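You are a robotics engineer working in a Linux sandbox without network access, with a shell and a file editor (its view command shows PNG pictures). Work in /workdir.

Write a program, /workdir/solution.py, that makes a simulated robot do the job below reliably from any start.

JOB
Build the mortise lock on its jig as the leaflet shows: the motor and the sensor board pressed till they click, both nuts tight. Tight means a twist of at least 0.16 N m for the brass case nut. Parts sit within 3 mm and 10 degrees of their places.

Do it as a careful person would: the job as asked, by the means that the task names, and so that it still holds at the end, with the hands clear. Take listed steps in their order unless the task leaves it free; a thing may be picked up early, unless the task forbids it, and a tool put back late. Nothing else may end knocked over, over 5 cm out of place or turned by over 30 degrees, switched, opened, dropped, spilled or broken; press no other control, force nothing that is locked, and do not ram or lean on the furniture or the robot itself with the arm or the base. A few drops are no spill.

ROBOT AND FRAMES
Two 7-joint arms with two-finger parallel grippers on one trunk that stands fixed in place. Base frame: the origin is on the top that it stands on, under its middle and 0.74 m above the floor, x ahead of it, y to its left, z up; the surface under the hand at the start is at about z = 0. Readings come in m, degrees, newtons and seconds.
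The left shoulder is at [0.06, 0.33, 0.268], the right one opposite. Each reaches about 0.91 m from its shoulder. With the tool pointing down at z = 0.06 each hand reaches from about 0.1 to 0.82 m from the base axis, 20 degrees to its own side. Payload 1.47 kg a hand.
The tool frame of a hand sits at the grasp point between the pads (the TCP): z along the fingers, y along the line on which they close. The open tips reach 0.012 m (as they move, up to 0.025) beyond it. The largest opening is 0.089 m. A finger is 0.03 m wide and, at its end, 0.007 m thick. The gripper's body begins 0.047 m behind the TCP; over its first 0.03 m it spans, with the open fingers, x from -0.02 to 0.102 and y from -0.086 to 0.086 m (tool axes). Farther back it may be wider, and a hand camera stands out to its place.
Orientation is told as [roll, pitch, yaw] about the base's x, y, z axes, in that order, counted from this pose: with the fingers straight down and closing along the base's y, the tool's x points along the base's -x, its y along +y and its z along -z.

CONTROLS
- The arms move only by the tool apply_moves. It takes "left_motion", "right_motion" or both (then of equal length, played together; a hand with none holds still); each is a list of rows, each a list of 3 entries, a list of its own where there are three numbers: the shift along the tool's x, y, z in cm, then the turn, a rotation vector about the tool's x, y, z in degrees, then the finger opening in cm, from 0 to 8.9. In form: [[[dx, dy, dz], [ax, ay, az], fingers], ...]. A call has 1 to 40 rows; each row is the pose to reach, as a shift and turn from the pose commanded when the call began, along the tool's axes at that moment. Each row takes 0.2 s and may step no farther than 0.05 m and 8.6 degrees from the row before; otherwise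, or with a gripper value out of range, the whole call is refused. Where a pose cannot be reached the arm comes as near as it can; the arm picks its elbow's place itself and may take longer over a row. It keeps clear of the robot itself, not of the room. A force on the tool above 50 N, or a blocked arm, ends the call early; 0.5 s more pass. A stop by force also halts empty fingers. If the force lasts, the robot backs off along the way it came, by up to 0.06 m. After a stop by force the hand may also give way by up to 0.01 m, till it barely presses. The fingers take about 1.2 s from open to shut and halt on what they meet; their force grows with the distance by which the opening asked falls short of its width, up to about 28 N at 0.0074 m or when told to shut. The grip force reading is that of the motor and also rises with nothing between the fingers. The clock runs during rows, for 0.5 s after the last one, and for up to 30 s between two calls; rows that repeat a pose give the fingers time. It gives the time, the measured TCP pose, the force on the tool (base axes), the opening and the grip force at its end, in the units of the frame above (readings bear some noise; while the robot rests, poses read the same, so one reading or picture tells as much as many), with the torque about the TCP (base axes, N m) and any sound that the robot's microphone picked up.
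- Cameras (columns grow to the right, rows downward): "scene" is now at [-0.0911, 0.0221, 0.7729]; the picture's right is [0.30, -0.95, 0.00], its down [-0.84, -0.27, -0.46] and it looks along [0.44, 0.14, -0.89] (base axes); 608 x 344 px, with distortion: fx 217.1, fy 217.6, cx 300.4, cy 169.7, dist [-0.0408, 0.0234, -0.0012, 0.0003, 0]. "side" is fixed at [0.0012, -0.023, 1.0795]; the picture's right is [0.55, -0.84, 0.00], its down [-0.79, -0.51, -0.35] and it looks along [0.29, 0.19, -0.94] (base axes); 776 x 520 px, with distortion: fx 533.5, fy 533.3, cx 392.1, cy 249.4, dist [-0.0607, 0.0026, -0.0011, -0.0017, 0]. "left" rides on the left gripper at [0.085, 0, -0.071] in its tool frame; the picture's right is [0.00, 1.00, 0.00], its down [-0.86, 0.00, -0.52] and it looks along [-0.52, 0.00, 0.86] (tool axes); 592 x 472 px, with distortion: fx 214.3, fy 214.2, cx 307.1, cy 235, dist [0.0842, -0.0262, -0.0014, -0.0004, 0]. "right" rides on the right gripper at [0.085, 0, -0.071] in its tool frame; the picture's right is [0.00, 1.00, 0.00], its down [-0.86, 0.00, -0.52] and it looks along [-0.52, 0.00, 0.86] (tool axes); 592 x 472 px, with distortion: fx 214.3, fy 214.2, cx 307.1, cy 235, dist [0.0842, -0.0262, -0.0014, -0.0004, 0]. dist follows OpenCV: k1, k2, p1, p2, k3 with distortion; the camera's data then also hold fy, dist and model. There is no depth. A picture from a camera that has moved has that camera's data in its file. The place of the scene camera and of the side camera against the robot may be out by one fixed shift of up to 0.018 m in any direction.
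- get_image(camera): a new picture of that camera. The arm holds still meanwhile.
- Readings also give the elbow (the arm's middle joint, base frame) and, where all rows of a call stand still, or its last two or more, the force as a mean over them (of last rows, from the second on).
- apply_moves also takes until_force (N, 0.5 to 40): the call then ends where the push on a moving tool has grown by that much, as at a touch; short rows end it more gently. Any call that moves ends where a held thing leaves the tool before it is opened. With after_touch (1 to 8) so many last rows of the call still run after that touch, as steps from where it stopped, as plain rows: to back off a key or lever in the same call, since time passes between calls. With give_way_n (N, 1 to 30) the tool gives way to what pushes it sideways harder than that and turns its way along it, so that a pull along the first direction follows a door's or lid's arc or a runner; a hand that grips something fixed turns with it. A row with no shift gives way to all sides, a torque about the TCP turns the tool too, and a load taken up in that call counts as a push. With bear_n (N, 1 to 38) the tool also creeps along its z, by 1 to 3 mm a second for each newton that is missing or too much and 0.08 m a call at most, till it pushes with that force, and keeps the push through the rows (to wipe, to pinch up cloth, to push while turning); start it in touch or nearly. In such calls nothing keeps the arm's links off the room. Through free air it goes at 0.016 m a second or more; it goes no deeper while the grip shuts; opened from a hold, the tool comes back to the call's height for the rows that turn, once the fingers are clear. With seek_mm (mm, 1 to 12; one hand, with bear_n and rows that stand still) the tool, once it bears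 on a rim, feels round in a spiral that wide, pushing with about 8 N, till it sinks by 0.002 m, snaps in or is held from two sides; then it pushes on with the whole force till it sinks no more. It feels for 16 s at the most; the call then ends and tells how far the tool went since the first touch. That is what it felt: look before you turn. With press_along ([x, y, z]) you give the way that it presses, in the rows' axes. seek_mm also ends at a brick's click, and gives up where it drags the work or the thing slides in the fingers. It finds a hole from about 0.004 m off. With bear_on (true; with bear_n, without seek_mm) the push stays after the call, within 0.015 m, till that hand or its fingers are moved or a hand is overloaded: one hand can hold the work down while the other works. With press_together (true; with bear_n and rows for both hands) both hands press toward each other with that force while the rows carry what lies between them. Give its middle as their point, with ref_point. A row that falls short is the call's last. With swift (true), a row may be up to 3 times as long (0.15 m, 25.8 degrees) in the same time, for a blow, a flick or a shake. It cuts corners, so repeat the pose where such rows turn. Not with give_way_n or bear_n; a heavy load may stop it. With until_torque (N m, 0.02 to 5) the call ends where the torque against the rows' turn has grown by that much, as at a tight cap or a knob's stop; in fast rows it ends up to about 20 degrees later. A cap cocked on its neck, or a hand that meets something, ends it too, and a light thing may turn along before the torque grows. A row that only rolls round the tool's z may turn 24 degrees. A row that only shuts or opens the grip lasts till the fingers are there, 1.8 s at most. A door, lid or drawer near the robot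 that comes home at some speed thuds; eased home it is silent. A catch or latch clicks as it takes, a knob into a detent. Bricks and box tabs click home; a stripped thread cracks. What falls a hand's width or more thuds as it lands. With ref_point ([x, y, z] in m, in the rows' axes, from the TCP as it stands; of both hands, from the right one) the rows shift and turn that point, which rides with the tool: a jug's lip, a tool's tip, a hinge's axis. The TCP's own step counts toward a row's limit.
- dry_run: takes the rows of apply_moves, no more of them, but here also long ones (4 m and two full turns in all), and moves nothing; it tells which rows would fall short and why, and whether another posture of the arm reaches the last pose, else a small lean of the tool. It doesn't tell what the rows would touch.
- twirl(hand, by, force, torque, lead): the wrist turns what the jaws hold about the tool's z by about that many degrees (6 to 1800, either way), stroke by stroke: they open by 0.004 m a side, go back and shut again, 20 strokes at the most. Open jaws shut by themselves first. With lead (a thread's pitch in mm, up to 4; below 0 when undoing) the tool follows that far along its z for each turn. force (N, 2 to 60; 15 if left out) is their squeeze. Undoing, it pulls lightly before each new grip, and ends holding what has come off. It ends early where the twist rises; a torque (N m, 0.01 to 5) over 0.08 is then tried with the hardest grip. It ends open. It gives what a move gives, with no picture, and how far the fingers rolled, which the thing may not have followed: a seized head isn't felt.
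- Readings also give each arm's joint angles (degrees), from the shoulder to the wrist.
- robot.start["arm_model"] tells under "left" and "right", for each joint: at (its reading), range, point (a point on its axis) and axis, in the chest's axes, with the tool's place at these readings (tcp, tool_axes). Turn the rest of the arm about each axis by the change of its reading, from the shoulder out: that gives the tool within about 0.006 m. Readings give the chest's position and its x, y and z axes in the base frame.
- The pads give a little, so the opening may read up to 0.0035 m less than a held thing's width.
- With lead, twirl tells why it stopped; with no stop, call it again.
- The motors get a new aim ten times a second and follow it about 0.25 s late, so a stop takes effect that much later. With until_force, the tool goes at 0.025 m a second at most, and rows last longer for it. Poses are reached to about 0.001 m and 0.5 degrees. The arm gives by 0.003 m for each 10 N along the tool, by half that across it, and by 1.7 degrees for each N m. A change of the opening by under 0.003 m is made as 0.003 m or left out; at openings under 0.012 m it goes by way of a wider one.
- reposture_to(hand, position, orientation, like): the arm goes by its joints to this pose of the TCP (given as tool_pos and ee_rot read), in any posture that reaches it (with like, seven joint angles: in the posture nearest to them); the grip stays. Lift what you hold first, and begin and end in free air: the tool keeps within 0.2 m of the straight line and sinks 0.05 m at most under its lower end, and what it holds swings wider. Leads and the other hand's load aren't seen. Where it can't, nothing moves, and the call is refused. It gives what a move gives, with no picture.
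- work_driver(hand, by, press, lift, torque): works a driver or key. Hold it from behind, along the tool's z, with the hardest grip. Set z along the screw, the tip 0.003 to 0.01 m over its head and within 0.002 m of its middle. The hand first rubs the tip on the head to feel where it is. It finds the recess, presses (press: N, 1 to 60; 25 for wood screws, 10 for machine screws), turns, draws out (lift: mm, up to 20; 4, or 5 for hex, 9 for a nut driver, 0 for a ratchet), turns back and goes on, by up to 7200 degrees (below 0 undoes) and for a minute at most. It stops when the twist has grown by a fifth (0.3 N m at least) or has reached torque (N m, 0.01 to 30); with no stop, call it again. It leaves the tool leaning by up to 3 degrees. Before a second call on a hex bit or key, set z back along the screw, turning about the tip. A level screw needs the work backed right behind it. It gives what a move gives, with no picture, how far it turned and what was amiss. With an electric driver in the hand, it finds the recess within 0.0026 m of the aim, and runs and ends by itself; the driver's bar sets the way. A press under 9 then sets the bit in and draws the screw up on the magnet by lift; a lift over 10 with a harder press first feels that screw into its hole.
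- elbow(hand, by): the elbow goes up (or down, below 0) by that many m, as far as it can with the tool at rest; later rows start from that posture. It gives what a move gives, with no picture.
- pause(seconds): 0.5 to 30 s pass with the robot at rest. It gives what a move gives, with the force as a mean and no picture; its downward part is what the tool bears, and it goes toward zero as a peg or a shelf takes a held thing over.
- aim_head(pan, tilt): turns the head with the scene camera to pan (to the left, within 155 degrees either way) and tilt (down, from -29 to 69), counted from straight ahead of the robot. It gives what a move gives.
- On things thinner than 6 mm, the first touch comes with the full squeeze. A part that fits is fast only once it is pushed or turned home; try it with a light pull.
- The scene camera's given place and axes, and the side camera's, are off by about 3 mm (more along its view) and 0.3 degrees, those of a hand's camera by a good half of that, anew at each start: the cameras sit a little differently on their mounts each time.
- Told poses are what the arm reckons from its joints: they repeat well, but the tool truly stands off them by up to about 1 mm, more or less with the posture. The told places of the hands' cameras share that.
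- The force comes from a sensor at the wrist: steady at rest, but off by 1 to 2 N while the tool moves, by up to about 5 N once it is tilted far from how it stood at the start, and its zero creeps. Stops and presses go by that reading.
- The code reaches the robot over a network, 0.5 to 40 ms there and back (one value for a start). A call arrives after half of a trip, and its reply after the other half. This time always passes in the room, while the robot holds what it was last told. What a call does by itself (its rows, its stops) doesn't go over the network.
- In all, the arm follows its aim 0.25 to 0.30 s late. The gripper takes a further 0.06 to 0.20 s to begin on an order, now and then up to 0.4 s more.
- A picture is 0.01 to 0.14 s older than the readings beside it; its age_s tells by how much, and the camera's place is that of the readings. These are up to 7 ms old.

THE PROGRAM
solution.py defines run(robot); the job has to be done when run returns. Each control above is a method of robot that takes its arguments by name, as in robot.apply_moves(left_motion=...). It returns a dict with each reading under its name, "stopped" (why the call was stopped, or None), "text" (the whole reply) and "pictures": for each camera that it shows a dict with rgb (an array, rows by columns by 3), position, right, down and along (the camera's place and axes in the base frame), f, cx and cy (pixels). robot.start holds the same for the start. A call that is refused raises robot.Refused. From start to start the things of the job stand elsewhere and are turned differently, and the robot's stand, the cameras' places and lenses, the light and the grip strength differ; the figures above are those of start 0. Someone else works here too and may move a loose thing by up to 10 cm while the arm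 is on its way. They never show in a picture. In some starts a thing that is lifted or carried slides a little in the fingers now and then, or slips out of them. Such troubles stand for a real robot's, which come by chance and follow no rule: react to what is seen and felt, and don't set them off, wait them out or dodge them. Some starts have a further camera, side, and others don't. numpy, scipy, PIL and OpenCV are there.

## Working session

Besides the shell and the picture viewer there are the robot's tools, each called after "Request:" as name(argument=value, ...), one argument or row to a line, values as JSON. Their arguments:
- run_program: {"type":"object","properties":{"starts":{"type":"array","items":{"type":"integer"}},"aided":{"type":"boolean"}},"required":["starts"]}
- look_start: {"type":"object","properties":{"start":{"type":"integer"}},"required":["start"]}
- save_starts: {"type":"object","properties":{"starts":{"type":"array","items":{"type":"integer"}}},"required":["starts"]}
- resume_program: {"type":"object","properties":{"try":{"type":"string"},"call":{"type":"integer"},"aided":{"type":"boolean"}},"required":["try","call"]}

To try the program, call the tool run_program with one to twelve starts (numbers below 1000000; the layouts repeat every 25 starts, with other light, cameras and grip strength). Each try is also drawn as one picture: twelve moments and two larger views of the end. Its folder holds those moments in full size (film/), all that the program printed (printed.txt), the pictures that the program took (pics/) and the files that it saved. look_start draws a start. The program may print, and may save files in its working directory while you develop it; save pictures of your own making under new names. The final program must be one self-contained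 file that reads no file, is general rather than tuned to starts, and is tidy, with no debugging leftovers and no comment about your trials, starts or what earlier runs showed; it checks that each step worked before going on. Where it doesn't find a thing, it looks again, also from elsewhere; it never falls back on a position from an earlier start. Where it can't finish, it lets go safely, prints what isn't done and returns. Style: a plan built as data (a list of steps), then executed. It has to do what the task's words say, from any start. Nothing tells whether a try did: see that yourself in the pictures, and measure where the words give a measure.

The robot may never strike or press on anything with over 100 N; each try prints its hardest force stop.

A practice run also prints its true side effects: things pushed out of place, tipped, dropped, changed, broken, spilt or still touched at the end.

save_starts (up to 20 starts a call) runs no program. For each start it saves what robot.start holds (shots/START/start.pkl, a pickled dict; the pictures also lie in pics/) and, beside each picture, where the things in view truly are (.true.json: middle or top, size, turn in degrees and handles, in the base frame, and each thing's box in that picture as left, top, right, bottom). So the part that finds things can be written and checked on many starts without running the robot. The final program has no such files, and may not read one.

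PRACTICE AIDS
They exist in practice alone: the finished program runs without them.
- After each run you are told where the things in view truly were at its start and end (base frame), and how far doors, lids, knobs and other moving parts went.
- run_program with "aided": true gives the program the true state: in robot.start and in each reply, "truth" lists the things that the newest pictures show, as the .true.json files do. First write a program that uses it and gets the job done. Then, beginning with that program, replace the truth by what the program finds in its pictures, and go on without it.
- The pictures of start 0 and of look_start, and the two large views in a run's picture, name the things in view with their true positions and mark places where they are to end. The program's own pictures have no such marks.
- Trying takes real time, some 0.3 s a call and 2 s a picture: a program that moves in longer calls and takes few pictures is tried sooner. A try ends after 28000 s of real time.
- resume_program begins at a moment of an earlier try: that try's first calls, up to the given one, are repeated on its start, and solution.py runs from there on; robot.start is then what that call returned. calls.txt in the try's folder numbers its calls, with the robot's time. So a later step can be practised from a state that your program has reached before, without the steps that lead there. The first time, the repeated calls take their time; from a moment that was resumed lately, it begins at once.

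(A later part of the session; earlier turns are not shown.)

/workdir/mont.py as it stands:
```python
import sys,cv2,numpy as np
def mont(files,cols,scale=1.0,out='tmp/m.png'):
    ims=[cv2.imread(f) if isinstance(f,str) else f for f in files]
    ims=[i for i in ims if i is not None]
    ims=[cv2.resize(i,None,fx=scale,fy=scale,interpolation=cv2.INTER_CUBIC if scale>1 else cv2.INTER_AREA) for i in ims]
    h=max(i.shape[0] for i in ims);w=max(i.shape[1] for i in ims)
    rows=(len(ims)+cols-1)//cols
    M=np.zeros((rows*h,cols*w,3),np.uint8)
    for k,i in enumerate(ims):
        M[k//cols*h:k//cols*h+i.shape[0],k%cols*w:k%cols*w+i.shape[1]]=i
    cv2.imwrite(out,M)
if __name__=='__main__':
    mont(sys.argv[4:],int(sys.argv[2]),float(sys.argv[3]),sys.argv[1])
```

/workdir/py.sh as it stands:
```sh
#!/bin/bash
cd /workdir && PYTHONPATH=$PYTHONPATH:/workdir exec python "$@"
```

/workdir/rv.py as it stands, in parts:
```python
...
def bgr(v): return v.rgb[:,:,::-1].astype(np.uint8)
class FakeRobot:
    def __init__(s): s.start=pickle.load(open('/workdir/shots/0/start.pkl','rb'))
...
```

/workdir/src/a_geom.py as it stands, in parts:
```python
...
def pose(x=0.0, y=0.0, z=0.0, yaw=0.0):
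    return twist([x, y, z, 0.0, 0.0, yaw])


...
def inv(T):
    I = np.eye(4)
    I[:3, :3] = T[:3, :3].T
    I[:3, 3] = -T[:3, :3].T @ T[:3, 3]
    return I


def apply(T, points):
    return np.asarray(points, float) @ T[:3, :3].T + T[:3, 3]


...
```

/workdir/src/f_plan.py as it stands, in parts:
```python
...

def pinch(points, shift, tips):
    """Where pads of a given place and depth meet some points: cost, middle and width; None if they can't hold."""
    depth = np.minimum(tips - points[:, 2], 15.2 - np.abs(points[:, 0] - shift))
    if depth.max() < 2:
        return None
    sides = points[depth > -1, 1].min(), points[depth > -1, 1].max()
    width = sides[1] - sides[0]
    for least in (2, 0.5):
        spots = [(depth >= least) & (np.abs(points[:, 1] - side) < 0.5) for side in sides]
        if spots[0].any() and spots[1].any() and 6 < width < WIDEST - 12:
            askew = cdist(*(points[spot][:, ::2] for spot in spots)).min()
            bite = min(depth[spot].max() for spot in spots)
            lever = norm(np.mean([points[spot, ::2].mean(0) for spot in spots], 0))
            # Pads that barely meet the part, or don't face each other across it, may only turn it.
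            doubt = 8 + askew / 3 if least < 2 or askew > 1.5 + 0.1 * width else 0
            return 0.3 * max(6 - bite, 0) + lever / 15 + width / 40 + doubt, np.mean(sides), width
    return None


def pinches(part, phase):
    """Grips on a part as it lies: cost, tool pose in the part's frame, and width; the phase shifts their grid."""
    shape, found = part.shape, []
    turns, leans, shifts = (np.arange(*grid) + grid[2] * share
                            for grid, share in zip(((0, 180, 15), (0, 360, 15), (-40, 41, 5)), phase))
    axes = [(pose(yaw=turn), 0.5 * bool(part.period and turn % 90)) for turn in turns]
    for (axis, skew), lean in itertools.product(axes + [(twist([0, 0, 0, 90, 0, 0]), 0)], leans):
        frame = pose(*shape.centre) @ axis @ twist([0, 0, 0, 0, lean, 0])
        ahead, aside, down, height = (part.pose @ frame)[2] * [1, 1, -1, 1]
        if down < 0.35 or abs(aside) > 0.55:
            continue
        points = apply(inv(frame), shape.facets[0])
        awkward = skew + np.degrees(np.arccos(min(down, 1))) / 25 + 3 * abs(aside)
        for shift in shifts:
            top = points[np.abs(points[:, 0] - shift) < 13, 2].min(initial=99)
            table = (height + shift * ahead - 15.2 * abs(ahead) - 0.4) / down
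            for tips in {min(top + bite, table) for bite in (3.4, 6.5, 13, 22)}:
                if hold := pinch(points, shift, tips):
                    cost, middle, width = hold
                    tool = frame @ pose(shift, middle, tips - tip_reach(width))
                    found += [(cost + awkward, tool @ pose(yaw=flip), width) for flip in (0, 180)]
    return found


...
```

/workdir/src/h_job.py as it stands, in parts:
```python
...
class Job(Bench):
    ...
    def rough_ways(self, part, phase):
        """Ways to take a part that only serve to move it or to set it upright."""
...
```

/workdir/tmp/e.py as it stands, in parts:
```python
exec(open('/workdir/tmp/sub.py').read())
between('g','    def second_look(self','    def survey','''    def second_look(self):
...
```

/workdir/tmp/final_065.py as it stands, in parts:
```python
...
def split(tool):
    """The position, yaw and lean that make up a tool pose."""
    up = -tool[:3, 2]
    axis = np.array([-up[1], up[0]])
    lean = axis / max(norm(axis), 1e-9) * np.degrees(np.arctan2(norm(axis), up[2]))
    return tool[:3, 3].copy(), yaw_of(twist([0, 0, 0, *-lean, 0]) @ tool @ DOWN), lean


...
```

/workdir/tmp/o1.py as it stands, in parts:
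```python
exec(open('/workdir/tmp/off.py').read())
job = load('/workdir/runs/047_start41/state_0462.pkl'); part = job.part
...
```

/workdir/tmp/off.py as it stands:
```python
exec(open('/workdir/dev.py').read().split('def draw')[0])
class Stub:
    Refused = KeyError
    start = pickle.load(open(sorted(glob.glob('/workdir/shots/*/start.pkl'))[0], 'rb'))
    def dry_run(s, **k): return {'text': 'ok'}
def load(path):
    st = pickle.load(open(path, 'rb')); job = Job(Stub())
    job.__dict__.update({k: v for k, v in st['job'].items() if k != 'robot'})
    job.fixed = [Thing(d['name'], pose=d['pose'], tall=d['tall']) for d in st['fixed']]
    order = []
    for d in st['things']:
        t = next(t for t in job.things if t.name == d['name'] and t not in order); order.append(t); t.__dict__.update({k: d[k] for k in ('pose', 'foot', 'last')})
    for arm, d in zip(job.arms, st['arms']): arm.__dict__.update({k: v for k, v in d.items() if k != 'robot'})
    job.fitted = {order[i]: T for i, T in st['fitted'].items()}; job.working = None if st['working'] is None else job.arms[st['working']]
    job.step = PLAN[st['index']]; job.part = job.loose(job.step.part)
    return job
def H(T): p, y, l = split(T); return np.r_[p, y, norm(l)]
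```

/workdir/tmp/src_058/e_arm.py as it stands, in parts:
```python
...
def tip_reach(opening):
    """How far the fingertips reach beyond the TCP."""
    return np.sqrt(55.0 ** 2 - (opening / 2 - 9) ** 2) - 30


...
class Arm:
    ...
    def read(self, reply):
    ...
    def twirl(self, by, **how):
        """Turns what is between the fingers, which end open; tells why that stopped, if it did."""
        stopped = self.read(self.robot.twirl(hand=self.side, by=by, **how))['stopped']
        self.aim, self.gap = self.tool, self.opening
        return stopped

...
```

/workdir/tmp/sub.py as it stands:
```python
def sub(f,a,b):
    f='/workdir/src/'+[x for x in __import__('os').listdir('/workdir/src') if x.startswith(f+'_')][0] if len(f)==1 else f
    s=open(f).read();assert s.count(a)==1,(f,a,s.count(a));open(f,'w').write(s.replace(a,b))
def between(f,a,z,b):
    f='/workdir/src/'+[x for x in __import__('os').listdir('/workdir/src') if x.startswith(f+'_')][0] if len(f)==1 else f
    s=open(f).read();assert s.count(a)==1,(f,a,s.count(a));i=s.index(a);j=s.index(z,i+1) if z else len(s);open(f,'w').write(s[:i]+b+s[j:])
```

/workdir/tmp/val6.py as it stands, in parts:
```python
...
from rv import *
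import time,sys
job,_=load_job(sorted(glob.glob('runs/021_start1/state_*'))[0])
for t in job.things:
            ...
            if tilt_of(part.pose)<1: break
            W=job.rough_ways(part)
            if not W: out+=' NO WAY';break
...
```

```bash
cd /workdir; sed -n 808,900p runs/065_start141/calls.txt | awk '{printf "%s:%s:%s ", $1,$2,substr($4,1,5)}'; cd runs/065_start141/pics; python /workdir/mont.py /workdir/tmp/m.png 5 0.55 860_left.png 863_left.png 867_left.png 874_left.png 877_left.png 892_left.png 896_left.png 900_left.png 907_left.png 910_left.png 914_left.png 921_left.png 924_left.png 930_left.png 933_left.png
```

```text
808:921.2:apply 809:922.2:elbow 810:922.2:get_i 811:922.2:dry_r 812:923.4:apply 813:923.4:get_i 814:925.9:apply 815:927.4:apply 816:928.8:apply 817:928.8:get_i 818:929.8:apply 819:930.9:apply 820:931.0:dry_r 821:931.4:dry_r 822:935.4:apply 823:936.2:elbow 824:936.2:get_i 825:936.4:dry_r 826:937.5:apply 827:937.5:get_i 828:941.3:apply 829:1000.1:twirl 830:1001.7:apply 831:1071.7:twirl 832:1073.1:apply 833:1074.3:apply 834:1074.3:dry_r 835:1075.8:apply 836:1077.8:apply 837:1077.8:dry_r 838:1080.2:apply 839:1081.0:elbow 840:1081.0:get_i 841:1081.1:dry_r 842:1084.3:apply 843:1085.2:elbow 844:1085.2:get_i 845:1085.3:dry_r 846:1088.4:apply 847:1089.3:elbow 848:1089.3:get_i 849:1097.0:dry_r 850:1098.6:apply 851:1098.6:dry_r 852:1098.7:dry_r 853:1102.6:apply 854:1103.7:elbow 855:1103.7:get_i 856:1103.8:dry_r 857:1105.1:apply 858:1105.1:get_i 859:1107.7:apply 860:1109.0:apply 861:1110.4:apply 862:1110.4:get_i 863:1147.6:twirl 864:1149.0:apply 865:1150.1:apply 866:1150.2:dry_r 867:1151.2:apply 868:1151.2:get_i 869:1151.3:dry_r 870:1152.4:apply 871:1152.5:get_i 872:1153.8:dry_r 873:1155.0:apply 874:1155.0:dry_r 875:1155.0:dry_r 876:1156.4:apply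 877:1156.4:get_i 878:1156.5:dry_r 879:1157.7:apply 880:1157.7:get_i 881:1160.0:apply 882:1161.3:apply 883:1162.5:apply 884:1162.5:get_i 885:1163.5:apply 886:1164.7:apply 887:1164.7:dry_r 888:1164.8:dry_r 889:1167.8:apply 890:1168.6:elbow 891:1168.6:get_i 892:1168.8:dry_r 893:1169.9:apply 894:1169.9:get_i 895:1173.9:apply 896:1235.0:twirl 897:1238.0:apply 898:1299.3:twirl 899:1302.3:apply 900:1327.0:twirl 
```

View /workdir/tmp/m.png

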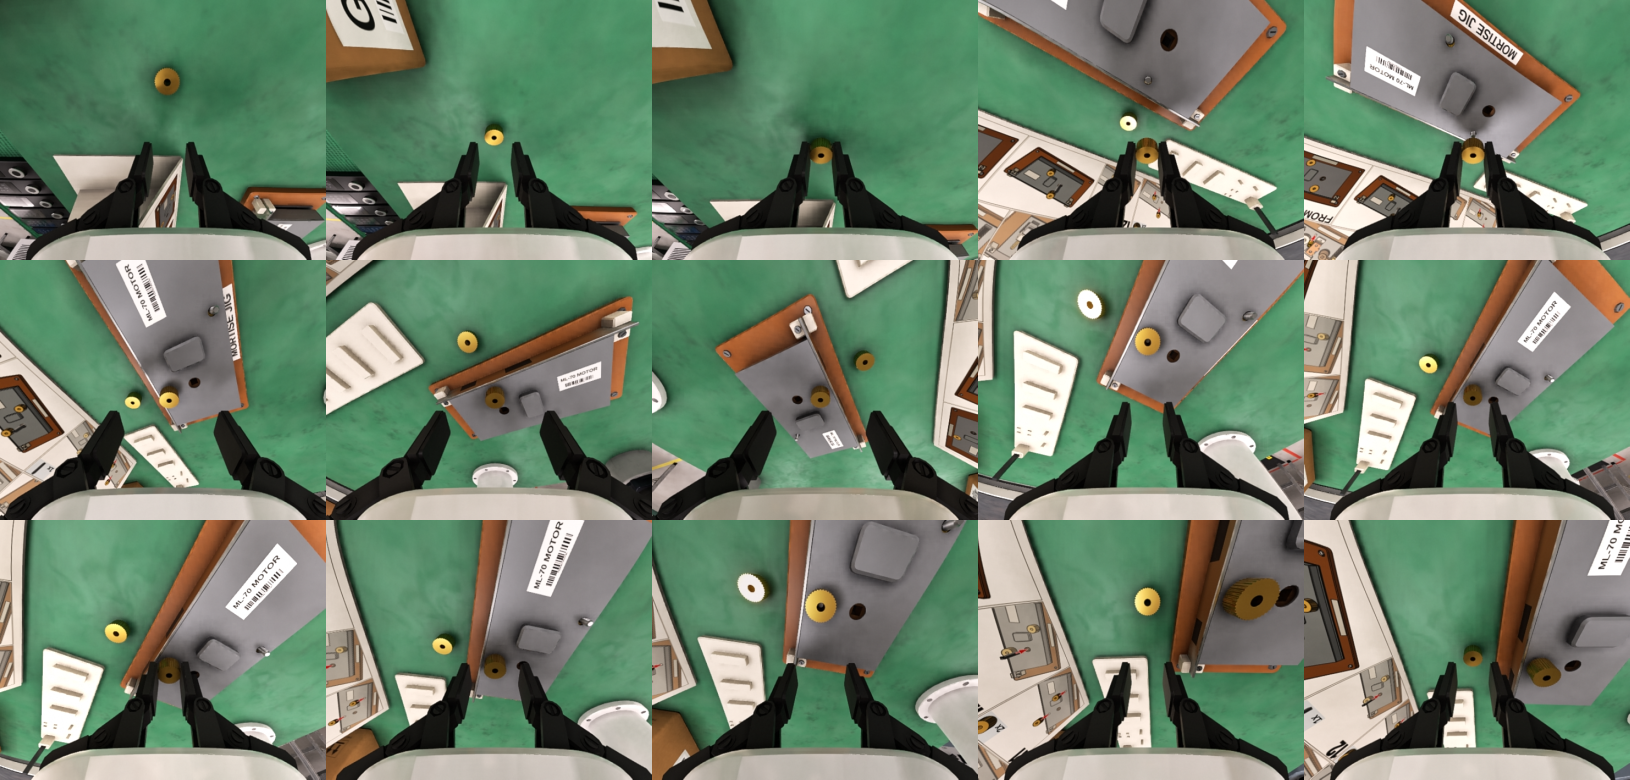

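```bash
cd /workdir; cat > solution.py <<'EOF'
def run(robot):
    print({k: robot.start[k] for k in ('left_tool_pos', 'left_ee_rot', 'left_ft_force', 'left_opening', 'left_joint angles', 'left_elbow')})
    r = robot.twirl(hand='left', by=1800, force=15, torque=0.24, lead=1.0)
    print({k: v for k, v in r.items() if not k.startswith('right') and k not in ('text', 'pictures', 'truth') and 'chest' not in k})
EOF
```

```text
(no output)
```

Request:
resume_program(
  try="065_start141",
  call=830,
)

```text
start 141: the program ran to its end; ended at 1072 s after 1 calls; force stops 1, the hardest at 50 N; side effects: case nut is still touched; picture: runs/066_start141/film.png
truly, at the start (base frame, m): brass latch bolt middle [0.277, 0.464, 0.009], turned 31.0 degrees; red bolt spring middle [0.184, 0.443, 0.006], turned 111.0 degrees; bronze follower middle [0.204, 0.291, 0.01], turned -146.0 degrees; steel dead bolt middle [0.249, 0.608, 0.009], turned 116.0 degrees; brass tumbler plate middle [0.443, 0.312, 0.018], turned -88.0 degrees; blue tumbler plate middle [0.441, 0.364, 0.018], turned -88.0 degrees; copper tumbler plate middle [0.439, 0.416, 0.018], turned -88.0 degrees; large white gear middle [0.408, -0.066, 0.008], turned -99.0 degrees; small black gear middle [0.075, 0.015, 0.008], turned -62.0 degrees; yellow spacer sleeve middle [0.365, 0.552, 0.01], turned -138.0 degrees; yellow spacer sleeve middle [0.453, 0.455, 0.018], turned -86.0 degrees; mortise case cover middle [0.339, -0.264, 0.014], turned -80.0 degrees; square handle bar middle [0.453, 0.541, 0.04], turned -88.0 degrees; brass case nut middle [0.407, 0.212, 0.009], turned 115.0 degrees; brass case nut middle [0.587, -0.09, 0.009], turned 148.0 degrees; worm drive motor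 middle [0.376, 0.014, 0.008], turned -89.0 degrees
truly, at the end (base frame, m): brass latch bolt middle [0.322, 0.24, 0.024], turned -90.0 degrees; red bolt spring middle [0.277, 0.241, 0.021], turned 90.0 degrees; bronze follower middle [0.304, 0.219, 0.025], turned -90.0 degrees; steel dead bolt middle [0.308, 0.166, 0.024], turned -90.0 degrees; brass tumbler plate middle [0.3, 0.168, 0.021], turned -90.0 degrees; blue tumbler plate middle [0.3, 0.168, 0.025], turned -90.0 degrees; copper tumbler plate middle [0.299, 0.168, 0.029], turned -89.0 degrees; large white gear middle [0.293, 0.124, 0.023], turned -70.0 degrees; small black gear middle [0.318, 0.108, 0.023], turned -86.0 degrees; yellow spacer sleeve middle [0.34, 0.206, 0.025], turned -167.0 degrees; yellow spacer sleeve middle [0.266, 0.141, 0.025], turned -131.0 degrees; mortise case cover middle [0.304, 0.17, 0.033], turned -90.0 degrees; square handle bar middle [0.453, 0.541, 0.04], turned -88.0 degrees; brass case nut middle [0.407, 0.212, 0.009], turned 115.0 degrees; brass case nut middle [0.339, 0.206, 0.048], turned 151.0 degrees; worm drive motor middle [0.297, 0.091, 0.023], turned -91.0 degrees
{'left_tool_pos': [0.3391, 0.2055, 0.0802], 'left_ee_rot': [0.0, -0.1, 30.2], 'left_ft_force': [0.2, 0.6, 0.0], 'left_opening': 0.0361, 'left_joint angles': [28.2, -15.9, -4.5, 161.1, -2.3, 34.7, -123.9], 'left_elbow': [0.036, 0.348, 0.5639]}
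{'stopped': 'the grip shut on nothing', 't': 1071.7, 'left_tool_pos': [0.3376, 0.2049, 0.081], 'left_ee_rot': [-1.3, -0.4, 129.6], 'left_ft_force': [0.1, 0.5, 0.4], 'left_mean force': [0.19, 0.43, 0.94], 'left_moment': [-0.08, 0.0, -0.01], 'left_opening': 0.0, 'left_grip_force': 22.5, 'left_joint angles': [36.8, -16.6, -13.1, 161.3, -8.8, 35.1, -19.0], 'left_elbow': [0.039, 0.36, 0.5631], 'head pan, tilt': [15.6, 63.3], 'stops so far': '1, the hardest at 50 N', 'fingers rolled': 793.0, 'strokes': 6}
```

```bash
cd /workdir; cat > solution.py <<'EOF'
def run(robot):
    print([j['range'] for j in robot.start['arm_model']['left']['joints']] if 'arm_model' in robot.start and 'joints' in robot.start['arm_model']['left'] else '')
    for by in (150, 300, 450):
        r = robot.twirl(hand='left', by=by, force=15, torque=0.24, lead=1.0)
        print([r.get(k) for k in ('stopped', 't', 'left_tool_pos', 'left_ee_rot', 'left_ft_force', 'left_opening', 'left_joint angles', 'fingers rolled', 'strokes', 'stops so far')])
EOF
python - <<'EOF'
import pickle
m=pickle.load(open('/workdir/shots/0/start.pkl','rb'))['arm_model']['left']
print(str(m)[:1100])
EOF
```

```text
{'at': [-27.5, -15.55, 5.84, 120.47, 1.61, 75.0, 157.49], 'range': [[-175.0, 175.0], [-116.0, 118.0], [-175.0, 175.0], [-3.0, 181.0], [-175.0, 175.0], [-95.0, 178.0], [-175.0, 175.0]], 'point': [[0.06, 0.33, 0.0], [0.06, 0.33, 0.0], [-0.0097, 0.2937, 0.2823], [0.0374, 0.3122, 0.2963], [0.3629, 0.4433, 0.2826], [0.3629, 0.4433, 0.2826], [0.4333, 0.4721, 0.1856]], 'axis': [[0.0, 0.0, -1.0], [-0.4617, 0.887, 0.0], [0.2378, 0.1238, -0.9634], [-0.3724, 0.9277, 0.0273], [-0.8938, -0.3664, 0.2587], [-0.3792, 0.9253, 0.0002], [-0.0002, -0.0003, 1.0]], 'slides': [False, False, False, False, False, False, False], 'tcp': [0.4333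, 0.4722, 0.0358], 'tool_axes': [[-1.0, 0.0039, -0.0002], [0.0039, 1.0, 0.0003], [0.0002, 0.0003, -1.0]]}
```

Request:
resume_program(
  try="065_start141",
  call=830,
)

```text
start 141: the program ran to its end; ended at 1074 s after 3 calls; force stops 0; side effects: none; picture: runs/067_start141/film.png
truly, at the start (base frame, m): brass latch bolt middle [0.277, 0.464, 0.009], turned 31.0 degrees; red bolt spring middle [0.184, 0.443, 0.006], turned 111.0 degrees; bronze follower middle [0.204, 0.291, 0.01], turned -146.0 degrees; steel dead bolt middle [0.249, 0.608, 0.009], turned 116.0 degrees; brass tumbler plate middle [0.443, 0.312, 0.018], turned -88.0 degrees; blue tumbler plate middle [0.441, 0.364, 0.018], turned -88.0 degrees; copper tumbler plate middle [0.439, 0.416, 0.018], turned -88.0 degrees; large white gear middle [0.408, -0.066, 0.008], turned -99.0 degrees; small black gear middle [0.075, 0.015, 0.008], turned -62.0 degrees; yellow spacer sleeve middle [0.365, 0.552, 0.01], turned -138.0 degrees; yellow spacer sleeve middle [0.453, 0.455, 0.018], turned -86.0 degrees; mortise case cover middle [0.339, -0.264, 0.014], turned -80.0 degrees; square handle bar middle [0.453, 0.541, 0.04], turned -88.0 degrees; brass case nut middle [0.407, 0.212, 0.009], turned 115.0 degrees; brass case nut middle [0.587, -0.09, 0.009], turned 148.0 degrees; worm drive motor middle [0.376, 0.014, 0.008], turned -89.0 degrees
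truly, at the end (base frame, m): bronze follower middle [0.304, 0.219, 0.025], turned -90.0 degrees; yellow spacer sleeve middle [0.266, 0.141, 0.025], turned -131.0 degrees; mortise case cover middle [0.304, 0.17, 0.033], turned -90.0 degrees; square handle bar middle [0.453, 0.541, 0.04], turned -88.0 degrees; brass case nut middle [0.407, 0.212, 0.009], turned 115.0 degrees; brass case nut middle [0.339, 0.206, 0.047], turned 52.0 degrees; kitting board middle [0.439, 0.42, 0.013], turned -88.0 degrees; mortise leaflet middle [0.598, 0.171, 0.133], turned -91.0 degrees; gear carton middle [0.65, -0.3, 0.045], turned -86.0 degrees

[None, 1017.5, [0.3389, 0.206, 0.0797], [0.0, -0.4, 0.1], [0.5, 0.6, 0.1], 0.0356, [41.5, -16.8, -19.1, 161.3, -9.8, 34.7, -148.8], 150.0, 2, '1, the hardest at 50 N']
[None, 1044.1, [0.3386, 0.2055, 0.0791], [-0.4, -0.5, 60.0], [0.3, 0.6, 0.5], 0.0356, [43.7, -16.9, -21.2, 161.3, -11.6, 34.6, -87.2], 300.0, 3, '1, the hardest at 50 N']
[None, 1073.9, [0.3386, 0.2062, 0.0775], [0.1, 0.1, -30.3], [0.3, 0.3, 0.3], 0.0356, [56.8, -18.4, -35.9, 160.7, -18.6, 35.9, -172.8], 450.0, 4, '1, the hardest at 50 N']
```

```bash
cd /workdir; cp tmp/final_065.py solution.py; python - <<'EOF'
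rows=[l.split() for l in open('/workdir/runs/065_start141/calls.txt')]
run=[]
for r in rows+[['0','0','s','x']]:
    if r[3]=='apply_moves': run.append(r)
    else:
        if len(run)>=7: print(run[0][0],run[-1][0],len(run),[x[1] for x in run])
        run=[]
EOF
```

```text
509 521 13 ['553.8', '555.3', '556.7', '557.8', '559.2', '561.0', '562.8', '564.2', '565.6', '566.9', '568.3', '569.6', '572.6']
545 556 12 ['598.1', '599.8', '601.0', '602.3', '603.5', '604.6', '606.2', '608.0', '609.3', '610.7', '612.0', '614.6']
```

```bash
cd /workdir; cat > solution.py <<'EOF'
def run(robot):
    print({k: robot.start.get(k) for k in ('t', 'stopped', 'heard', 'stops so far', 'right_ft_force', 'left_ft_force')})
EOF
```

```text
(no output)
```

Request:
resume_program(
  try="065_start141",
  call=555,
)

```text
start 141: the program ran to its end; ended at 612 s after 0 calls; force stops 0; side effects: worm motor is still touched; picture: runs/068_start141/film.png
truly, at the start (base frame, m): brass latch bolt middle [0.277, 0.464, 0.009], turned 31.0 degrees; red bolt spring middle [0.184, 0.443, 0.006], turned 111.0 degrees; bronze follower middle [0.204, 0.291, 0.01], turned -146.0 degrees; steel dead bolt middle [0.249, 0.608, 0.009], turned 116.0 degrees; brass tumbler plate middle [0.443, 0.312, 0.018], turned -88.0 degrees; blue tumbler plate middle [0.441, 0.364, 0.018], turned -88.0 degrees; copper tumbler plate middle [0.439, 0.416, 0.018], turned -88.0 degrees; large white gear middle [0.408, -0.066, 0.008], turned -99.0 degrees; small black gear middle [0.075, 0.015, 0.008], turned -62.0 degrees; yellow spacer sleeve middle [0.365, 0.552, 0.01], turned -138.0 degrees; yellow spacer sleeve middle [0.453, 0.455, 0.018], turned -86.0 degrees; mortise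 case cover middle [0.339, -0.264, 0.014], turned -80.0 degrees; square handle bar middle [0.453, 0.541, 0.04], turned -88.0 degrees; brass case nut middle [0.407, 0.212, 0.009], turned 115.0 degrees; brass case nut middle [0.587, -0.09, 0.009], turned 148.0 degrees; worm drive motor middle [0.376, 0.014, 0.008], turned -89.0 degrees
truly, at the end (base frame, m): brass latch bolt middle [0.322, 0.24, 0.024], turned -90.0 degrees; red bolt spring middle [0.277, 0.241, 0.021], turned 90.0 degrees; bronze follower middle [0.304, 0.219, 0.025], turned -90.0 degrees; steel dead bolt middle [0.308, 0.166, 0.024], turned -90.0 degrees; brass tumbler plate middle [0.3, 0.168, 0.021], turned -90.0 degrees; blue tumbler plate middle [0.3, 0.168, 0.025], turned -90.0 degrees; copper tumbler plate middle [0.299, 0.168, 0.029], turned -89.0 degrees; large white gear middle [0.408, -0.066, 0.008], turned -99.0 degrees; small black gear middle [0.075, 0.015, 0.008], turned -62.0 degrees; yellow spacer sleeve middle [0.365, 0.552, 0.01], turned -138.0 degrees; yellow spacer sleeve middle [0.453, 0.455, 0.018], turned -86.0 degrees; mortise case cover middle [0.339, -0.264, 0.014], turned -80.0 degrees; square handle bar middle [0.453, 0.541, 0.04], turned -88.0 degrees; brass case nut middle [0.407, 0.212, 0.009], turned 115.0 degrees; brass case nut middle [0.587, -0.09, 0.009], turned 148.0 degrees; worm drive motor middle [0.297, 0.091, 0.023], turned -91.0 degrees
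{'t': 612.0, 'stopped': None, 'heard': 'snap', 'stops so far': None, 'right_ft_force': [-0.1, 0.4, 0.2], 'left_ft_force': [-5.3, 5.7, 19.9]}
```

```bash
cd /workdir; cp tmp/final_065.py solution.py
```

```text
(no output)
```

```bash
cd /workdir; cat > solution.py <<'EOF'
def run(robot):
    keys = ('t', 'stopped', 'heard', 'stops so far', 'left_tool_pos', 'left_ee_rot', 'left_ft_force', 'left_opening', 'left_joint angles', 'fingers rolled', 'strokes')
    print([robot.start.get(k) for k in keys])
    r = robot.twirl(hand='left', by=1800, force=15, torque=0.24, lead=1.0)
    print([r.get(k) for k in keys])
EOF
```

```text
(no output)
```

Request:
resume_program(
  try="065_start141",
  call=828,
)

```text
start 141: the program ran to its end; ended at 1000 s after 1 calls; force stops 1, the hardest at 50 N; side effects: none; picture: runs/069_start141/film.png
truly, at the start (base frame, m): brass latch bolt middle [0.277, 0.464, 0.009], turned 31.0 degrees; red bolt spring middle [0.184, 0.443, 0.006], turned 111.0 degrees; bronze follower middle [0.204, 0.291, 0.01], turned -146.0 degrees; steel dead bolt middle [0.249, 0.608, 0.009], turned 116.0 degrees; brass tumbler plate middle [0.443, 0.312, 0.018], turned -88.0 degrees; blue tumbler plate middle [0.441, 0.364, 0.018], turned -88.0 degrees; copper tumbler plate middle [0.439, 0.416, 0.018], turned -88.0 degrees; large white gear middle [0.408, -0.066, 0.008], turned -99.0 degrees; small black gear middle [0.075, 0.015, 0.008], turned -62.0 degrees; yellow spacer sleeve middle [0.365, 0.552, 0.01], turned -138.0 degrees; yellow spacer sleeve middle [0.453, 0.455, 0.018], turned -86.0 degrees; mortise case cover middle [0.339, -0.264, 0.014], turned -80.0 degrees; square handle bar middle [0.453, 0.541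, 0.04], turned -88.0 degrees; brass case nut middle [0.407, 0.212, 0.009], turned 115.0 degrees; brass case nut middle [0.587, -0.09, 0.009], turned 148.0 degrees; worm drive motor middle [0.376, 0.014, 0.008], turned -89.0 degrees
truly, at the end (base frame, m): brass latch bolt middle [0.322, 0.24, 0.024], turned -90.0 degrees; red bolt spring middle [0.277, 0.241, 0.021], turned 90.0 degrees; bronze follower middle [0.304, 0.219, 0.025], turned -90.0 degrees; steel dead bolt middle [0.308, 0.166, 0.024], turned -90.0 degrees; brass tumbler plate middle [0.3, 0.168, 0.021], turned -90.0 degrees; blue tumbler plate middle [0.3, 0.168, 0.025], turned -90.0 degrees; copper tumbler plate middle [0.299, 0.168, 0.029], turned -89.0 degrees; large white gear middle [0.293, 0.124, 0.023], turned -70.0 degrees; small black gear middle [0.318, 0.108, 0.023], turned -86.0 degrees; yellow spacer sleeve middle [0.34, 0.206, 0.025], turned -167.0 degrees; yellow spacer sleeve middle [0.266, 0.141, 0.025], turned -131.0 degrees; mortise case cover middle [0.304, 0.17, 0.033], turned -90.0 degrees; square handle bar middle [0.453, 0.541, 0.04], turned -88.0 degrees; brass case nut middle [0.407, 0.212, 0.009], turned 115.0 degrees; brass case nut middle [0.339, 0.206, 0.05], turned -126.0 degrees; worm drive motor middle [0.297, 0.091, 0.023], turned -91.0 degrees
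[941.3, "stopped in row 13 (left hand): the force on the tool changed by as much as was asked; the commanded pose now lies on the row's line, as far along as the tool got", None, '1, the hardest at 50 N', [0.3388, 0.2058, 0.0823], [-0.1, -0.4, 29.9], [0.0, 3.1, -2.3], 0.024, [4.9, -17.5, 21.1, 161.1, 10.3, 35.4, -133.4], None, None]
[1000.2, None, None, '1, the hardest at 50 N', [0.3384, 0.2062, 0.08], [-0.9, -0.1, -0.5], [0.5, 0.7, 0.2], 0.0361, [32.7, -16.5, -10.1, 161.6, -3.6, 34.2, -154.5], 930.0, 6]
```

```bash
cd /workdir; cp tmp/final_065.py solution.py
```

```text
(no output)
```

```bash
cd /workdir; cmp solution.py tmp/final_065.py && echo "final in place"; sed -n 556,690p runs/065_start141/calls.txt | grep -v dry_run | awk '{printf "%s:%s:%s ", $1,$2,substr($4,1,3)}'; echo; ls runs/065_start141/pics | grep png | awk -F_ '$1>585 && $1<730' | tr '\n' ' '
```

```text
final in place
556:614.6:app 558:623.2:app 561:629.6:app 562:630.4:elb 563:630.4:get 565:631.7:app 566:631.7:get 567:634.2:app 568:635.8:app 569:637.3:app 570:639.2:app 572:640.8:app 573:643.0:app 575:644.6:app 576:644.6:get 578:658.8:app 581:660.4:app 582:660.4:get 584:661.7:app 585:661.7:get 586:664.2:app 587:665.8:app 588:667.1:app 589:667.1:get 590:668.1:app 591:669.7:app 594:671.2:app 595:671.2:get 596:673.3:app 597:675.1:app 598:676.6:app 599:677.9:app 600:679.3:app 602:683.4:app 605:686.6:app 606:687.7:elb 607:687.7:get 609:689.0:app 610:689.0:get 611:691.3:app 612:692.6:app 613:693.8:app 614:693.8:get 615:694.8:app 616:696.0:app 619:698.2:app 620:699.1:elb 621:699.1:get 623:700.4:app 624:700.4:get 625:707.0:app 626:708.0:app 627:709.3:app 628:710.5:app 629:711.9:app 631:712.8:app 632:712.9:get 634:714.1:app 635:714.1:get 637:718.5:app 640:721.4:app 641:722.2:elb 642:722.3:get 644:723.5:app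 645:723.5:get 646:725.9:app 647:727.2:app 648:728.6:app 649:728.6:get 650:729.6:app 651:730.7:app 654:733.5:app 655:733.5:get 657:735.3:app 658:735.3:get 659:741.9:app 660:743.1:app 661:744.4:app 662:745.6:app 663:747.0:app 665:748.0:app 666:748.0:get 668:749.3:app 669:749.3:get 671:756.2:app 674:759.7:app 675:760.5:elb 676:760.5:get 678:761.8:app 679:761.8:get 680:764.3:app 681:765.6:app 682:767.0:app 683:767.0:get 684:768.0:app 685:769.1:app 688:772.4:app 689:772.4:get 
586_left.png 606_left.png 609_left.png 619_left.png 626_left.png 629_left.png 633_left.png 639_left.png 651_left.png 654_left.png 659_left.png 666_left.png 669_left.png 677_left.png 680_left.png 687_left.png 690_left.png 694_left.png 701_left.png 704_left.png 712_left.png 715_left.png 722_left.png 725_left.png 729_left.png 
```

```bash
cd /workdir/runs/065_start141/pics; python /workdir/mont.py /workdir/tmp/m.png 4 0.66 606_left.png 609_left.png 619_left.png 626_left.png 629_left.png 633_left.png 639_left.png 651_left.png; python - <<'EOF'
import json
for n in (606,609,619,626,629,633,639,651,654,659):
    j=json.load(open(f'{n}_left.json'));print(n,j['position'],j['along'])
EOF
```

```text
606 [0.1964, 0.0263, 0.1094] [-0.6248, -0.3614, -0.6921]
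609 [0.1888, 0.0795, 0.1037] [-0.6245, -0.362, -0.6921]
619 [0.2262, 0.0622, 0.1726] [-0.5185, -0.0249, -0.8547]
626 [0.1965, -0.0141, 0.0882] [-0.8561, -0.184, -0.483]
629 [0.2036, 0.0386, 0.0781] [-0.8555, -0.1853, -0.4836]
633 [0.1854, 0.0348, 0.0478] [-0.8557, -0.184, -0.4837]
639 [0.2734, 0.0408, 0.0766] [-0.8476, -0.2275, -0.4795]
651 [0.1633, -0.0027, 0.136] [-0.1329, 0.4981, -0.8569]
654 [0.1792, -0.0666, 0.1359] [-0.1287, 0.5001, -0.8563]
659 [0.1809, -0.0657, 0.1064] [-0.1335, 0.4987, -0.8564]
```

View /workdir/tmp/m.png

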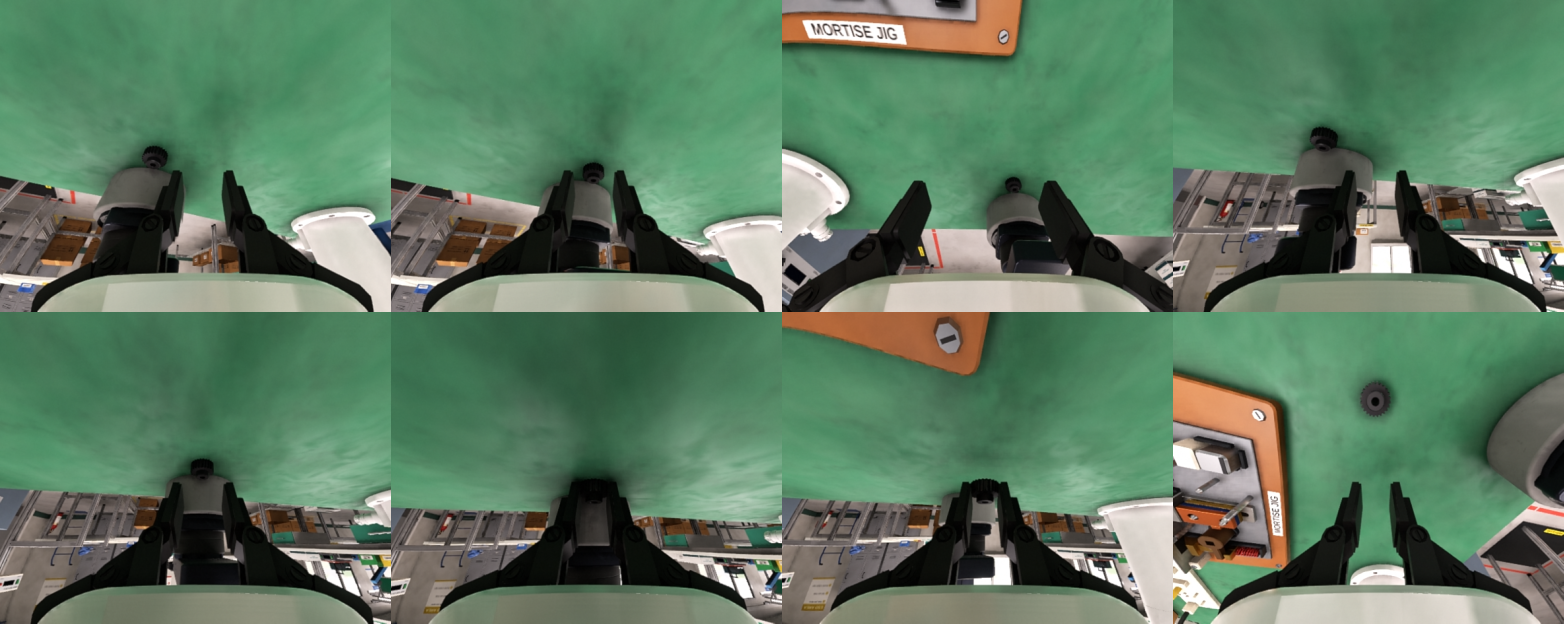

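```bash
cd /workdir; cat > solution.py <<'EOF'
def run(robot):
    keys = ('t', 'stopped', 'heard', 'stops so far', 'left_tool_pos', 'left_ee_rot', 'left_ft_force', 'left_opening', 'left_grip_force', 'left_joint angles')
    print([robot.start.get(k) for k in keys])
EOF
```

```text
(no output)
```

Request:
resume_program(
  try="065_start141",
  call=569,
)

```text
start 141: the program ran to its end; ended at 637 s after 0 calls; force stops 1, the hardest at 50 N; side effects: small gear is still touched; picture: runs/070_start141/film.png
truly, at the start (base frame, m): brass latch bolt middle [0.277, 0.464, 0.009], turned 31.0 degrees; red bolt spring middle [0.184, 0.443, 0.006], turned 111.0 degrees; bronze follower middle [0.204, 0.291, 0.01], turned -146.0 degrees; steel dead bolt middle [0.249, 0.608, 0.009], turned 116.0 degrees; brass tumbler plate middle [0.443, 0.312, 0.018], turned -88.0 degrees; blue tumbler plate middle [0.441, 0.364, 0.018], turned -88.0 degrees; copper tumbler plate middle [0.439, 0.416, 0.018], turned -88.0 degrees; large white gear middle [0.408, -0.066, 0.008], turned -99.0 degrees; small black gear middle [0.075, 0.015, 0.008], turned -62.0 degrees; yellow spacer sleeve middle [0.365, 0.552, 0.01], turned -138.0 degrees; yellow spacer sleeve middle [0.453, 0.455, 0.018], turned -86.0 degrees; mortise case cover middle [0.339, -0.264, 0.014], turned -80.0 degrees; square handle bar middle [0.453, 0.541, 0.04], turned -88.0 degrees; brass case nut middle [0.407, 0.212, 0.009], turned 115.0 degrees; brass case nut middle [0.587, -0.09, 0.009], turned 148.0 degrees; worm drive motor middle [0.376, 0.014, 0.008], turned -89.0 degrees
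truly, at the end (base frame, m): brass latch bolt middle [0.322, 0.24, 0.024], turned -90.0 degrees; red bolt spring middle [0.277, 0.241, 0.021], turned 90.0 degrees; bronze follower middle [0.304, 0.219, 0.025], turned -90.0 degrees; steel dead bolt middle [0.308, 0.166, 0.024], turned -90.0 degrees; brass tumbler plate middle [0.3, 0.168, 0.021], turned -90.0 degrees; blue tumbler plate middle [0.3, 0.168, 0.025], turned -90.0 degrees; copper tumbler plate middle [0.299, 0.168, 0.029], turned -89.0 degrees; large white gear middle [0.408, -0.066, 0.008], turned -99.0 degrees; small black gear middle [0.072, 0.011, 0.008], turned -60.0 degrees; yellow spacer sleeve middle [0.365, 0.552, 0.01], turned -138.0 degrees; yellow spacer sleeve middle [0.453, 0.455, 0.018], turned -86.0 degrees; mortise case cover middle [0.339, -0.264, 0.014], turned -80.0 degrees; square handle bar middle [0.453, 0.541, 0.04], turned -88.0 degrees; brass case nut middle [0.407, 0.212, 0.009], turned 115.0 degrees; brass case nut middle [0.587, -0.09, 0.009], turned 148.0 degrees; worm drive motor middle [0.297, 0.091, 0.023], turned -91.0 degrees
[637.3, 'stopped in row 1 (left hand): the force on the tool passed its limit at 50 N (the readings are from after the stop); the commanded pose is now the measured one', None, '1, the hardest at 50 N', [0.0942, 0.024, 0.0314], [0.0, -15.4, -150.1], [1.1, 1.6, 5.0], 0.0099, 27.7, [40.2, -6.5, 42.2, 162.4, 49.8, 24.7, 66.2]]
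```

```bash
cd /workdir; cp tmp/final_065.py solution.py
```

```text
(no output)
```

```bash
cd /workdir; grep -n "=====" runs/047_start41/trace.txt | grep "black gear"; cat > tmp/bg.py <<'EOF'
import sys
exec(open('/workdir/tmp/off.py').read())
import inspect
src=open('/workdir/src/f_plan.py').read()
body=src[src.index('def pinch('):src.index('def pinches(')]
path=next(s for s in sorted(glob.glob('/workdir/runs/047_start41/state_*')) if pickle.load(open(s,'rb'))['index']==9)
for cost in ('0.3 * max(6 - bite, 0)','0.15 * max(6 - bite, 0) ** 2'):
    exec(body.replace('0.3 * max(6 - bite, 0)',cost).replace('0.15 * max(6 - bite, 0) ** 2',cost))
    job=load(path);part=job.part
    for xy in ((74,14),(80,-30),(70,40)):
        part.pose=pose(*xy);ways=[]
        for phase in [np.zeros(3),*np.random.default_rng(0).random((24,3))]:
            if sum(w.cost<16 for w in ways)<10: ways+=job.rough_ways(part,phase)
        print(cost,xy,len(ways))
        for w in sorted(ways,key=lambda w:w.cost)[:4]:
            c=apply(inv(w.tool),[0,0,5 if w.width>20 else 13])
            print(f'   {w.cost:.2f}',w.arm.side,H(part.pose@w.tool),f'w {w.width:.1f} side margin {15.2-abs(c[0]):.1f} depth {tip_reach(w.width)-c[2]:.1f}')
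EOF
./py.sh tmp/bg.py
```

```text
425:[462 500s] ===== 9 black gear 0 cpu 64
427:[465 507s] ===== 9 black gear 1 cpu 70
433:[475 527s] ===== 9 black gear 2 cpu 81
462:[510 612s] ===== 9 black gear 3 cpu 134
467:[517 636s] ===== 9 black gear 4 cpu 150
475:[528 653s] ===== 9 black gear 5 cpu 161
501:[561 734s] ===== 9 black gear 6 cpu 233
514:[580 761s] ===== 9 black gear 7 cpu 240
0.3 * max(6 - bite, 0) (74, 14) 60
   4.32 left [  81.36   16.04   29.58 -165.     30.  ] w 23.8 side margin 9.5 depth -0.2
   4.40 right [  81.36   16.04   29.58 -165.     30.  ] w 23.8 side margin 9.5 depth -0.2
   4.51 left [  81.63   13.98   29.58 -180.     30.  ] w 23.9 side margin 9.5 depth -0.2
   4.55 left [  92.56   24.72   28.4  -150.     15.  ] w 23.9 side margin 0.6 depth -3.2
0.3 * max(6 - bite, 0) (80, -30) 60
   3.04 right [ 89.56 -35.6   28.41 150.    15.  ] w 23.8 side margin 10.6 depth -0.6
   3.18 right [ 90.7  -32.87  28.4  165.    15.  ] w 23.9 side margin 10.6 depth -0.6
   3.21 left [ 89.56 -35.6   28.41 150.    15.  ] w 23.8 side margin 10.6 depth -0.6
   3.35 left [ 90.7  -32.87  28.4  165.    15.  ] w 23.9 side margin 10.6 depth -0.6
0.3 * max(6 - bite, 0) (70, 40) 60
   3.46 left [  84.08   48.13   28.4  -150.     15.  ] w 23.9 side margin 5.6 depth -1.9
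   3.70 right [  84.08   48.13   28.4  -150.     15.  ] w 23.9 side margin 5.6 depth -1.9
   3.71 left [  85.69   44.27   28.41 -165.     15.  ] w 23.8 side margin 5.6 depth -1.9
   3.73 left [  81.51   51.48   28.41 -135.     15.  ] w 23.9 side margin 5.6 depth -1.9
0.15 * max(6 - bite, 0) ** 2 (74, 14) 60
   4.18 left [  81.36   16.04   29.58 -165.     30.  ] w 23.8 side margin 9.5 depth -0.2
   4.26 right [  81.36   16.04   29.58 -165.     30.  ] w 23.8 side margin 9.5 depth -0.2
   4.37 left [  81.63   13.98   29.58 -180.     30.  ] w 23.9 side margin 9.5 depth -0.2
   4.44 right [  81.63   13.98   29.58 -180.     30.  ] w 23.9 side margin 9.5 depth -0.2
0.15 * max(6 - bite, 0) ** 2 (80, -30) 60
   2.89 right [ 89.56 -35.6   28.41 150.    15.  ] w 23.8 side margin 10.6 depth -0.6
   3.04 right [ 90.7  -32.87  28.4  165.    15.  ] w 23.9 side margin 10.6 depth -0.6
   3.07 left [ 89.56 -35.6   28.41 150.    15.  ] w 23.8 side margin 10.6 depth -0.6
   3.21 left [ 90.7  -32.87  28.4  165.    15.  ] w 23.9 side margin 10.6 depth -0.6
0.15 * max(6 - bite, 0) ** 2 (70, 40) 60
   3.51 left [  84.08   48.13   28.4  -150.     15.  ] w 23.9 side margin 5.6 depth -1.9
   3.75 right [  84.08   48.13   28.4  -150.     15.  ] w 23.9 side margin 5.6 depth -1.9
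   3.91 left [  85.69   44.27   28.41 -165.     15.  ] w 23.8 side margin 5.6 depth -1.9
   3.92 left [  71.61   40.93   29.58 -150.     30.  ] w 23.9 side margin 4.5 depth 2.7
```

```bash
cd /workdir; sed -i 's/W=job.rough_ways(part)/W=sorted(job.rough_ways(part,np.zeros(3)),key=lambda w:w.cost)/' tmp/val6.py; ls runs/021_start1/state_* | head -1; ./py.sh tmp/val6.py > tmp/v6_old.txt 2>&1; python - <<'EOF'
exec(open('/workdir/tmp/sub.py').read())
sub('f','return 0.3 * max(6 - bite, 0) + lever','return 0.15 * max(6 - bite, 0) ** 2 + lever')
EOF
./py.sh tmp/val6.py > tmp/v6_new.txt 2>&1; for f in old new; do sed -E 's/\(c [0-9.]+ /(/g; s/ [0-9]+s$//' tmp/v6_$f.txt > tmp/v6_$f.s; wc -l tmp/v6_$f.s; grep -c "NO WAY" tmp/v6_$f.s; done; diff tmp/v6_old.s tmp/v6_new.s | cut -c1-170 | head -40
```

```text
runs/021_start1/state_0090.pkl
11 tmp/v6_old.s
0
11 tmp/v6_new.s
0
```

```bash
cd /workdir; cat tmp/v6_new.txt | cut -c1-200
```

```text
Traceback (most recent call last):
  File "/workdir/tmp/val6.py", line 4, in <module>
    job,_=load_job(sorted(glob.glob('runs/021_start1/state_*'))[0])
          ~~~~~~~~^^^^^^^^^^^^^^^^^^^^^^^^^^^^^^^^^^^^^^^^^^^^^^^^^
  File "/workdir/rv.py", line 23, in load_job
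    st=pickle.load(open(path,'rb'));job=Job(FakeRobot())
                                        ~~~^^^^^^^^^^^^^
  File "/workdir/src/h_job.py", line 27, in __init__
    self.troubles = (Setback, robot.Refused, ValueError)    # the last comes from a fit with nothing to go on
                              ^^^^^^^^^^^^^
AttributeError: 'FakeRobot' object has no attribute 'Refused'
```

```bash
cd /workdir; sed -i 's/^class FakeRobot:/class FakeRobot:\n    Refused=KeyError/' rv.py; sed -i "s#runs/021_start1/state_#runs/047_start47/state_#" tmp/val6.py
cat > tmp/v6o.py <<'EOF'
s=open('/workdir/tmp/val6.py').read()
old="""import rv,dev
_src=open('/workdir/src/f_plan.py').read();exec(_src[_src.index('def pinch('):_src.index('def pinches(')].replace('0.15 * max(6 - bite, 0) ** 2','0.3 * max(6 - bite, 0)'),dev.__dict__)
"""
exec(s.replace('import time,sys\n','import time,sys\n'+old))
EOF
(./py.sh tmp/v6o.py > tmp/v6_old.txt 2>&1 &) ; ./py.sh tmp/val6.py > tmp/v6_new.txt 2>&1; sleep 20; for f in old new; do sed -E 's/\(c [0-9.]+ /(/g; s/ [0-9]+s$//' tmp/v6_$f.txt > tmp/v6_$f.s; wc -l tmp/v6_$f.s; grep -c "NO WAY\|Error" tmp/v6_$f.s; done; head -3 tmp/v6_new.txt | cut -c1-150; diff tmp/v6_old.s tmp/v6_new.s | grep '^[<>]' | cut -c1-170 | head -30
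```

```text
71 tmp/v6_old.s
0
71 tmp/v6_new.s
0
cover             0 0s
cover            90 ->   0 (c 7.4 w 40 lean 15/63 tip 12) 3s
cover            90 ->   0 (c 6.9 w 26 lean 30/60 tip 0) 3s
< cover            90 ->   0 (w 40 lean 30/48 tip 12)
> cover            90 ->   0 (w 40 lean 15/63 tip 12)
< brass tumbler   180 ->  90 (w 48 lean 30/60 tip 0) ->   0 (w 48 lean 15/51 tip 24)
> brass tumbler   180 ->  90 (w 48 lean 30/60 tip 0) ->   0 (w 48 lean 15/63 tip 12)
< brass tumbler    90 ->   0 (w 48 lean 15/51 tip 24)
> brass tumbler    90 ->   0 (w 48 lean 15/63 tip 12)
> blue tumbler     90 ->   0 (w 26 lean 15/63 tip 12)
> blue tumbler    180 ->  90 (w 48 lean 30/60 tip 0) ->   0 (w 48 lean 15/63 tip 12)
< blue tumbler    180 ->  90 (w 48 lean 30/60 tip 0) ->   0 (w 48 lean 15/51 tip 24)
< blue tumbler     90 ->   0 (w 26 lean 60/6 tip 24)
< blue tumbler     90 ->   0 (w 48 lean 15/51 tip 24)
> blue tumbler     90 ->   0 (w 48 lean 15/63 tip 12)
< copper tumbler   90 ->   0 (w 26 lean 45/21 tip 24)
< copper tumbler  180 ->  90 (w 48 lean 30/60 tip 0) ->   0 (w 48 lean 15/51 tip 24)
< copper tumbler   90 ->   0 (w 48 lean 15/51 tip 24)
> copper tumbler  180 ->  90 (w 48 lean 30/60 tip 0) ->   0 (w 48 lean 15/63 tip 12)
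> copper tumbler   90 ->   0 (w 26 lean 30/48 tip 12)
> copper tumbler   90 ->   0 (w 48 lean 15/63 tip 12)
< latch bolt       90 ->   0 (w 62 lean 31/36 tip 24)
> latch bolt       90 ->   0 (w 62 lean 17/63 tip 12)
< dead bolt       174 ->  90 (w 26 lean 54/30 tip 0) ->   0 (w 34 lean 45/45 tip 0)
> dead bolt       174 ->  90 (w 26 lean 39/45 tip 0) ->   0 (w 34 lean 45/45 tip 0)
```

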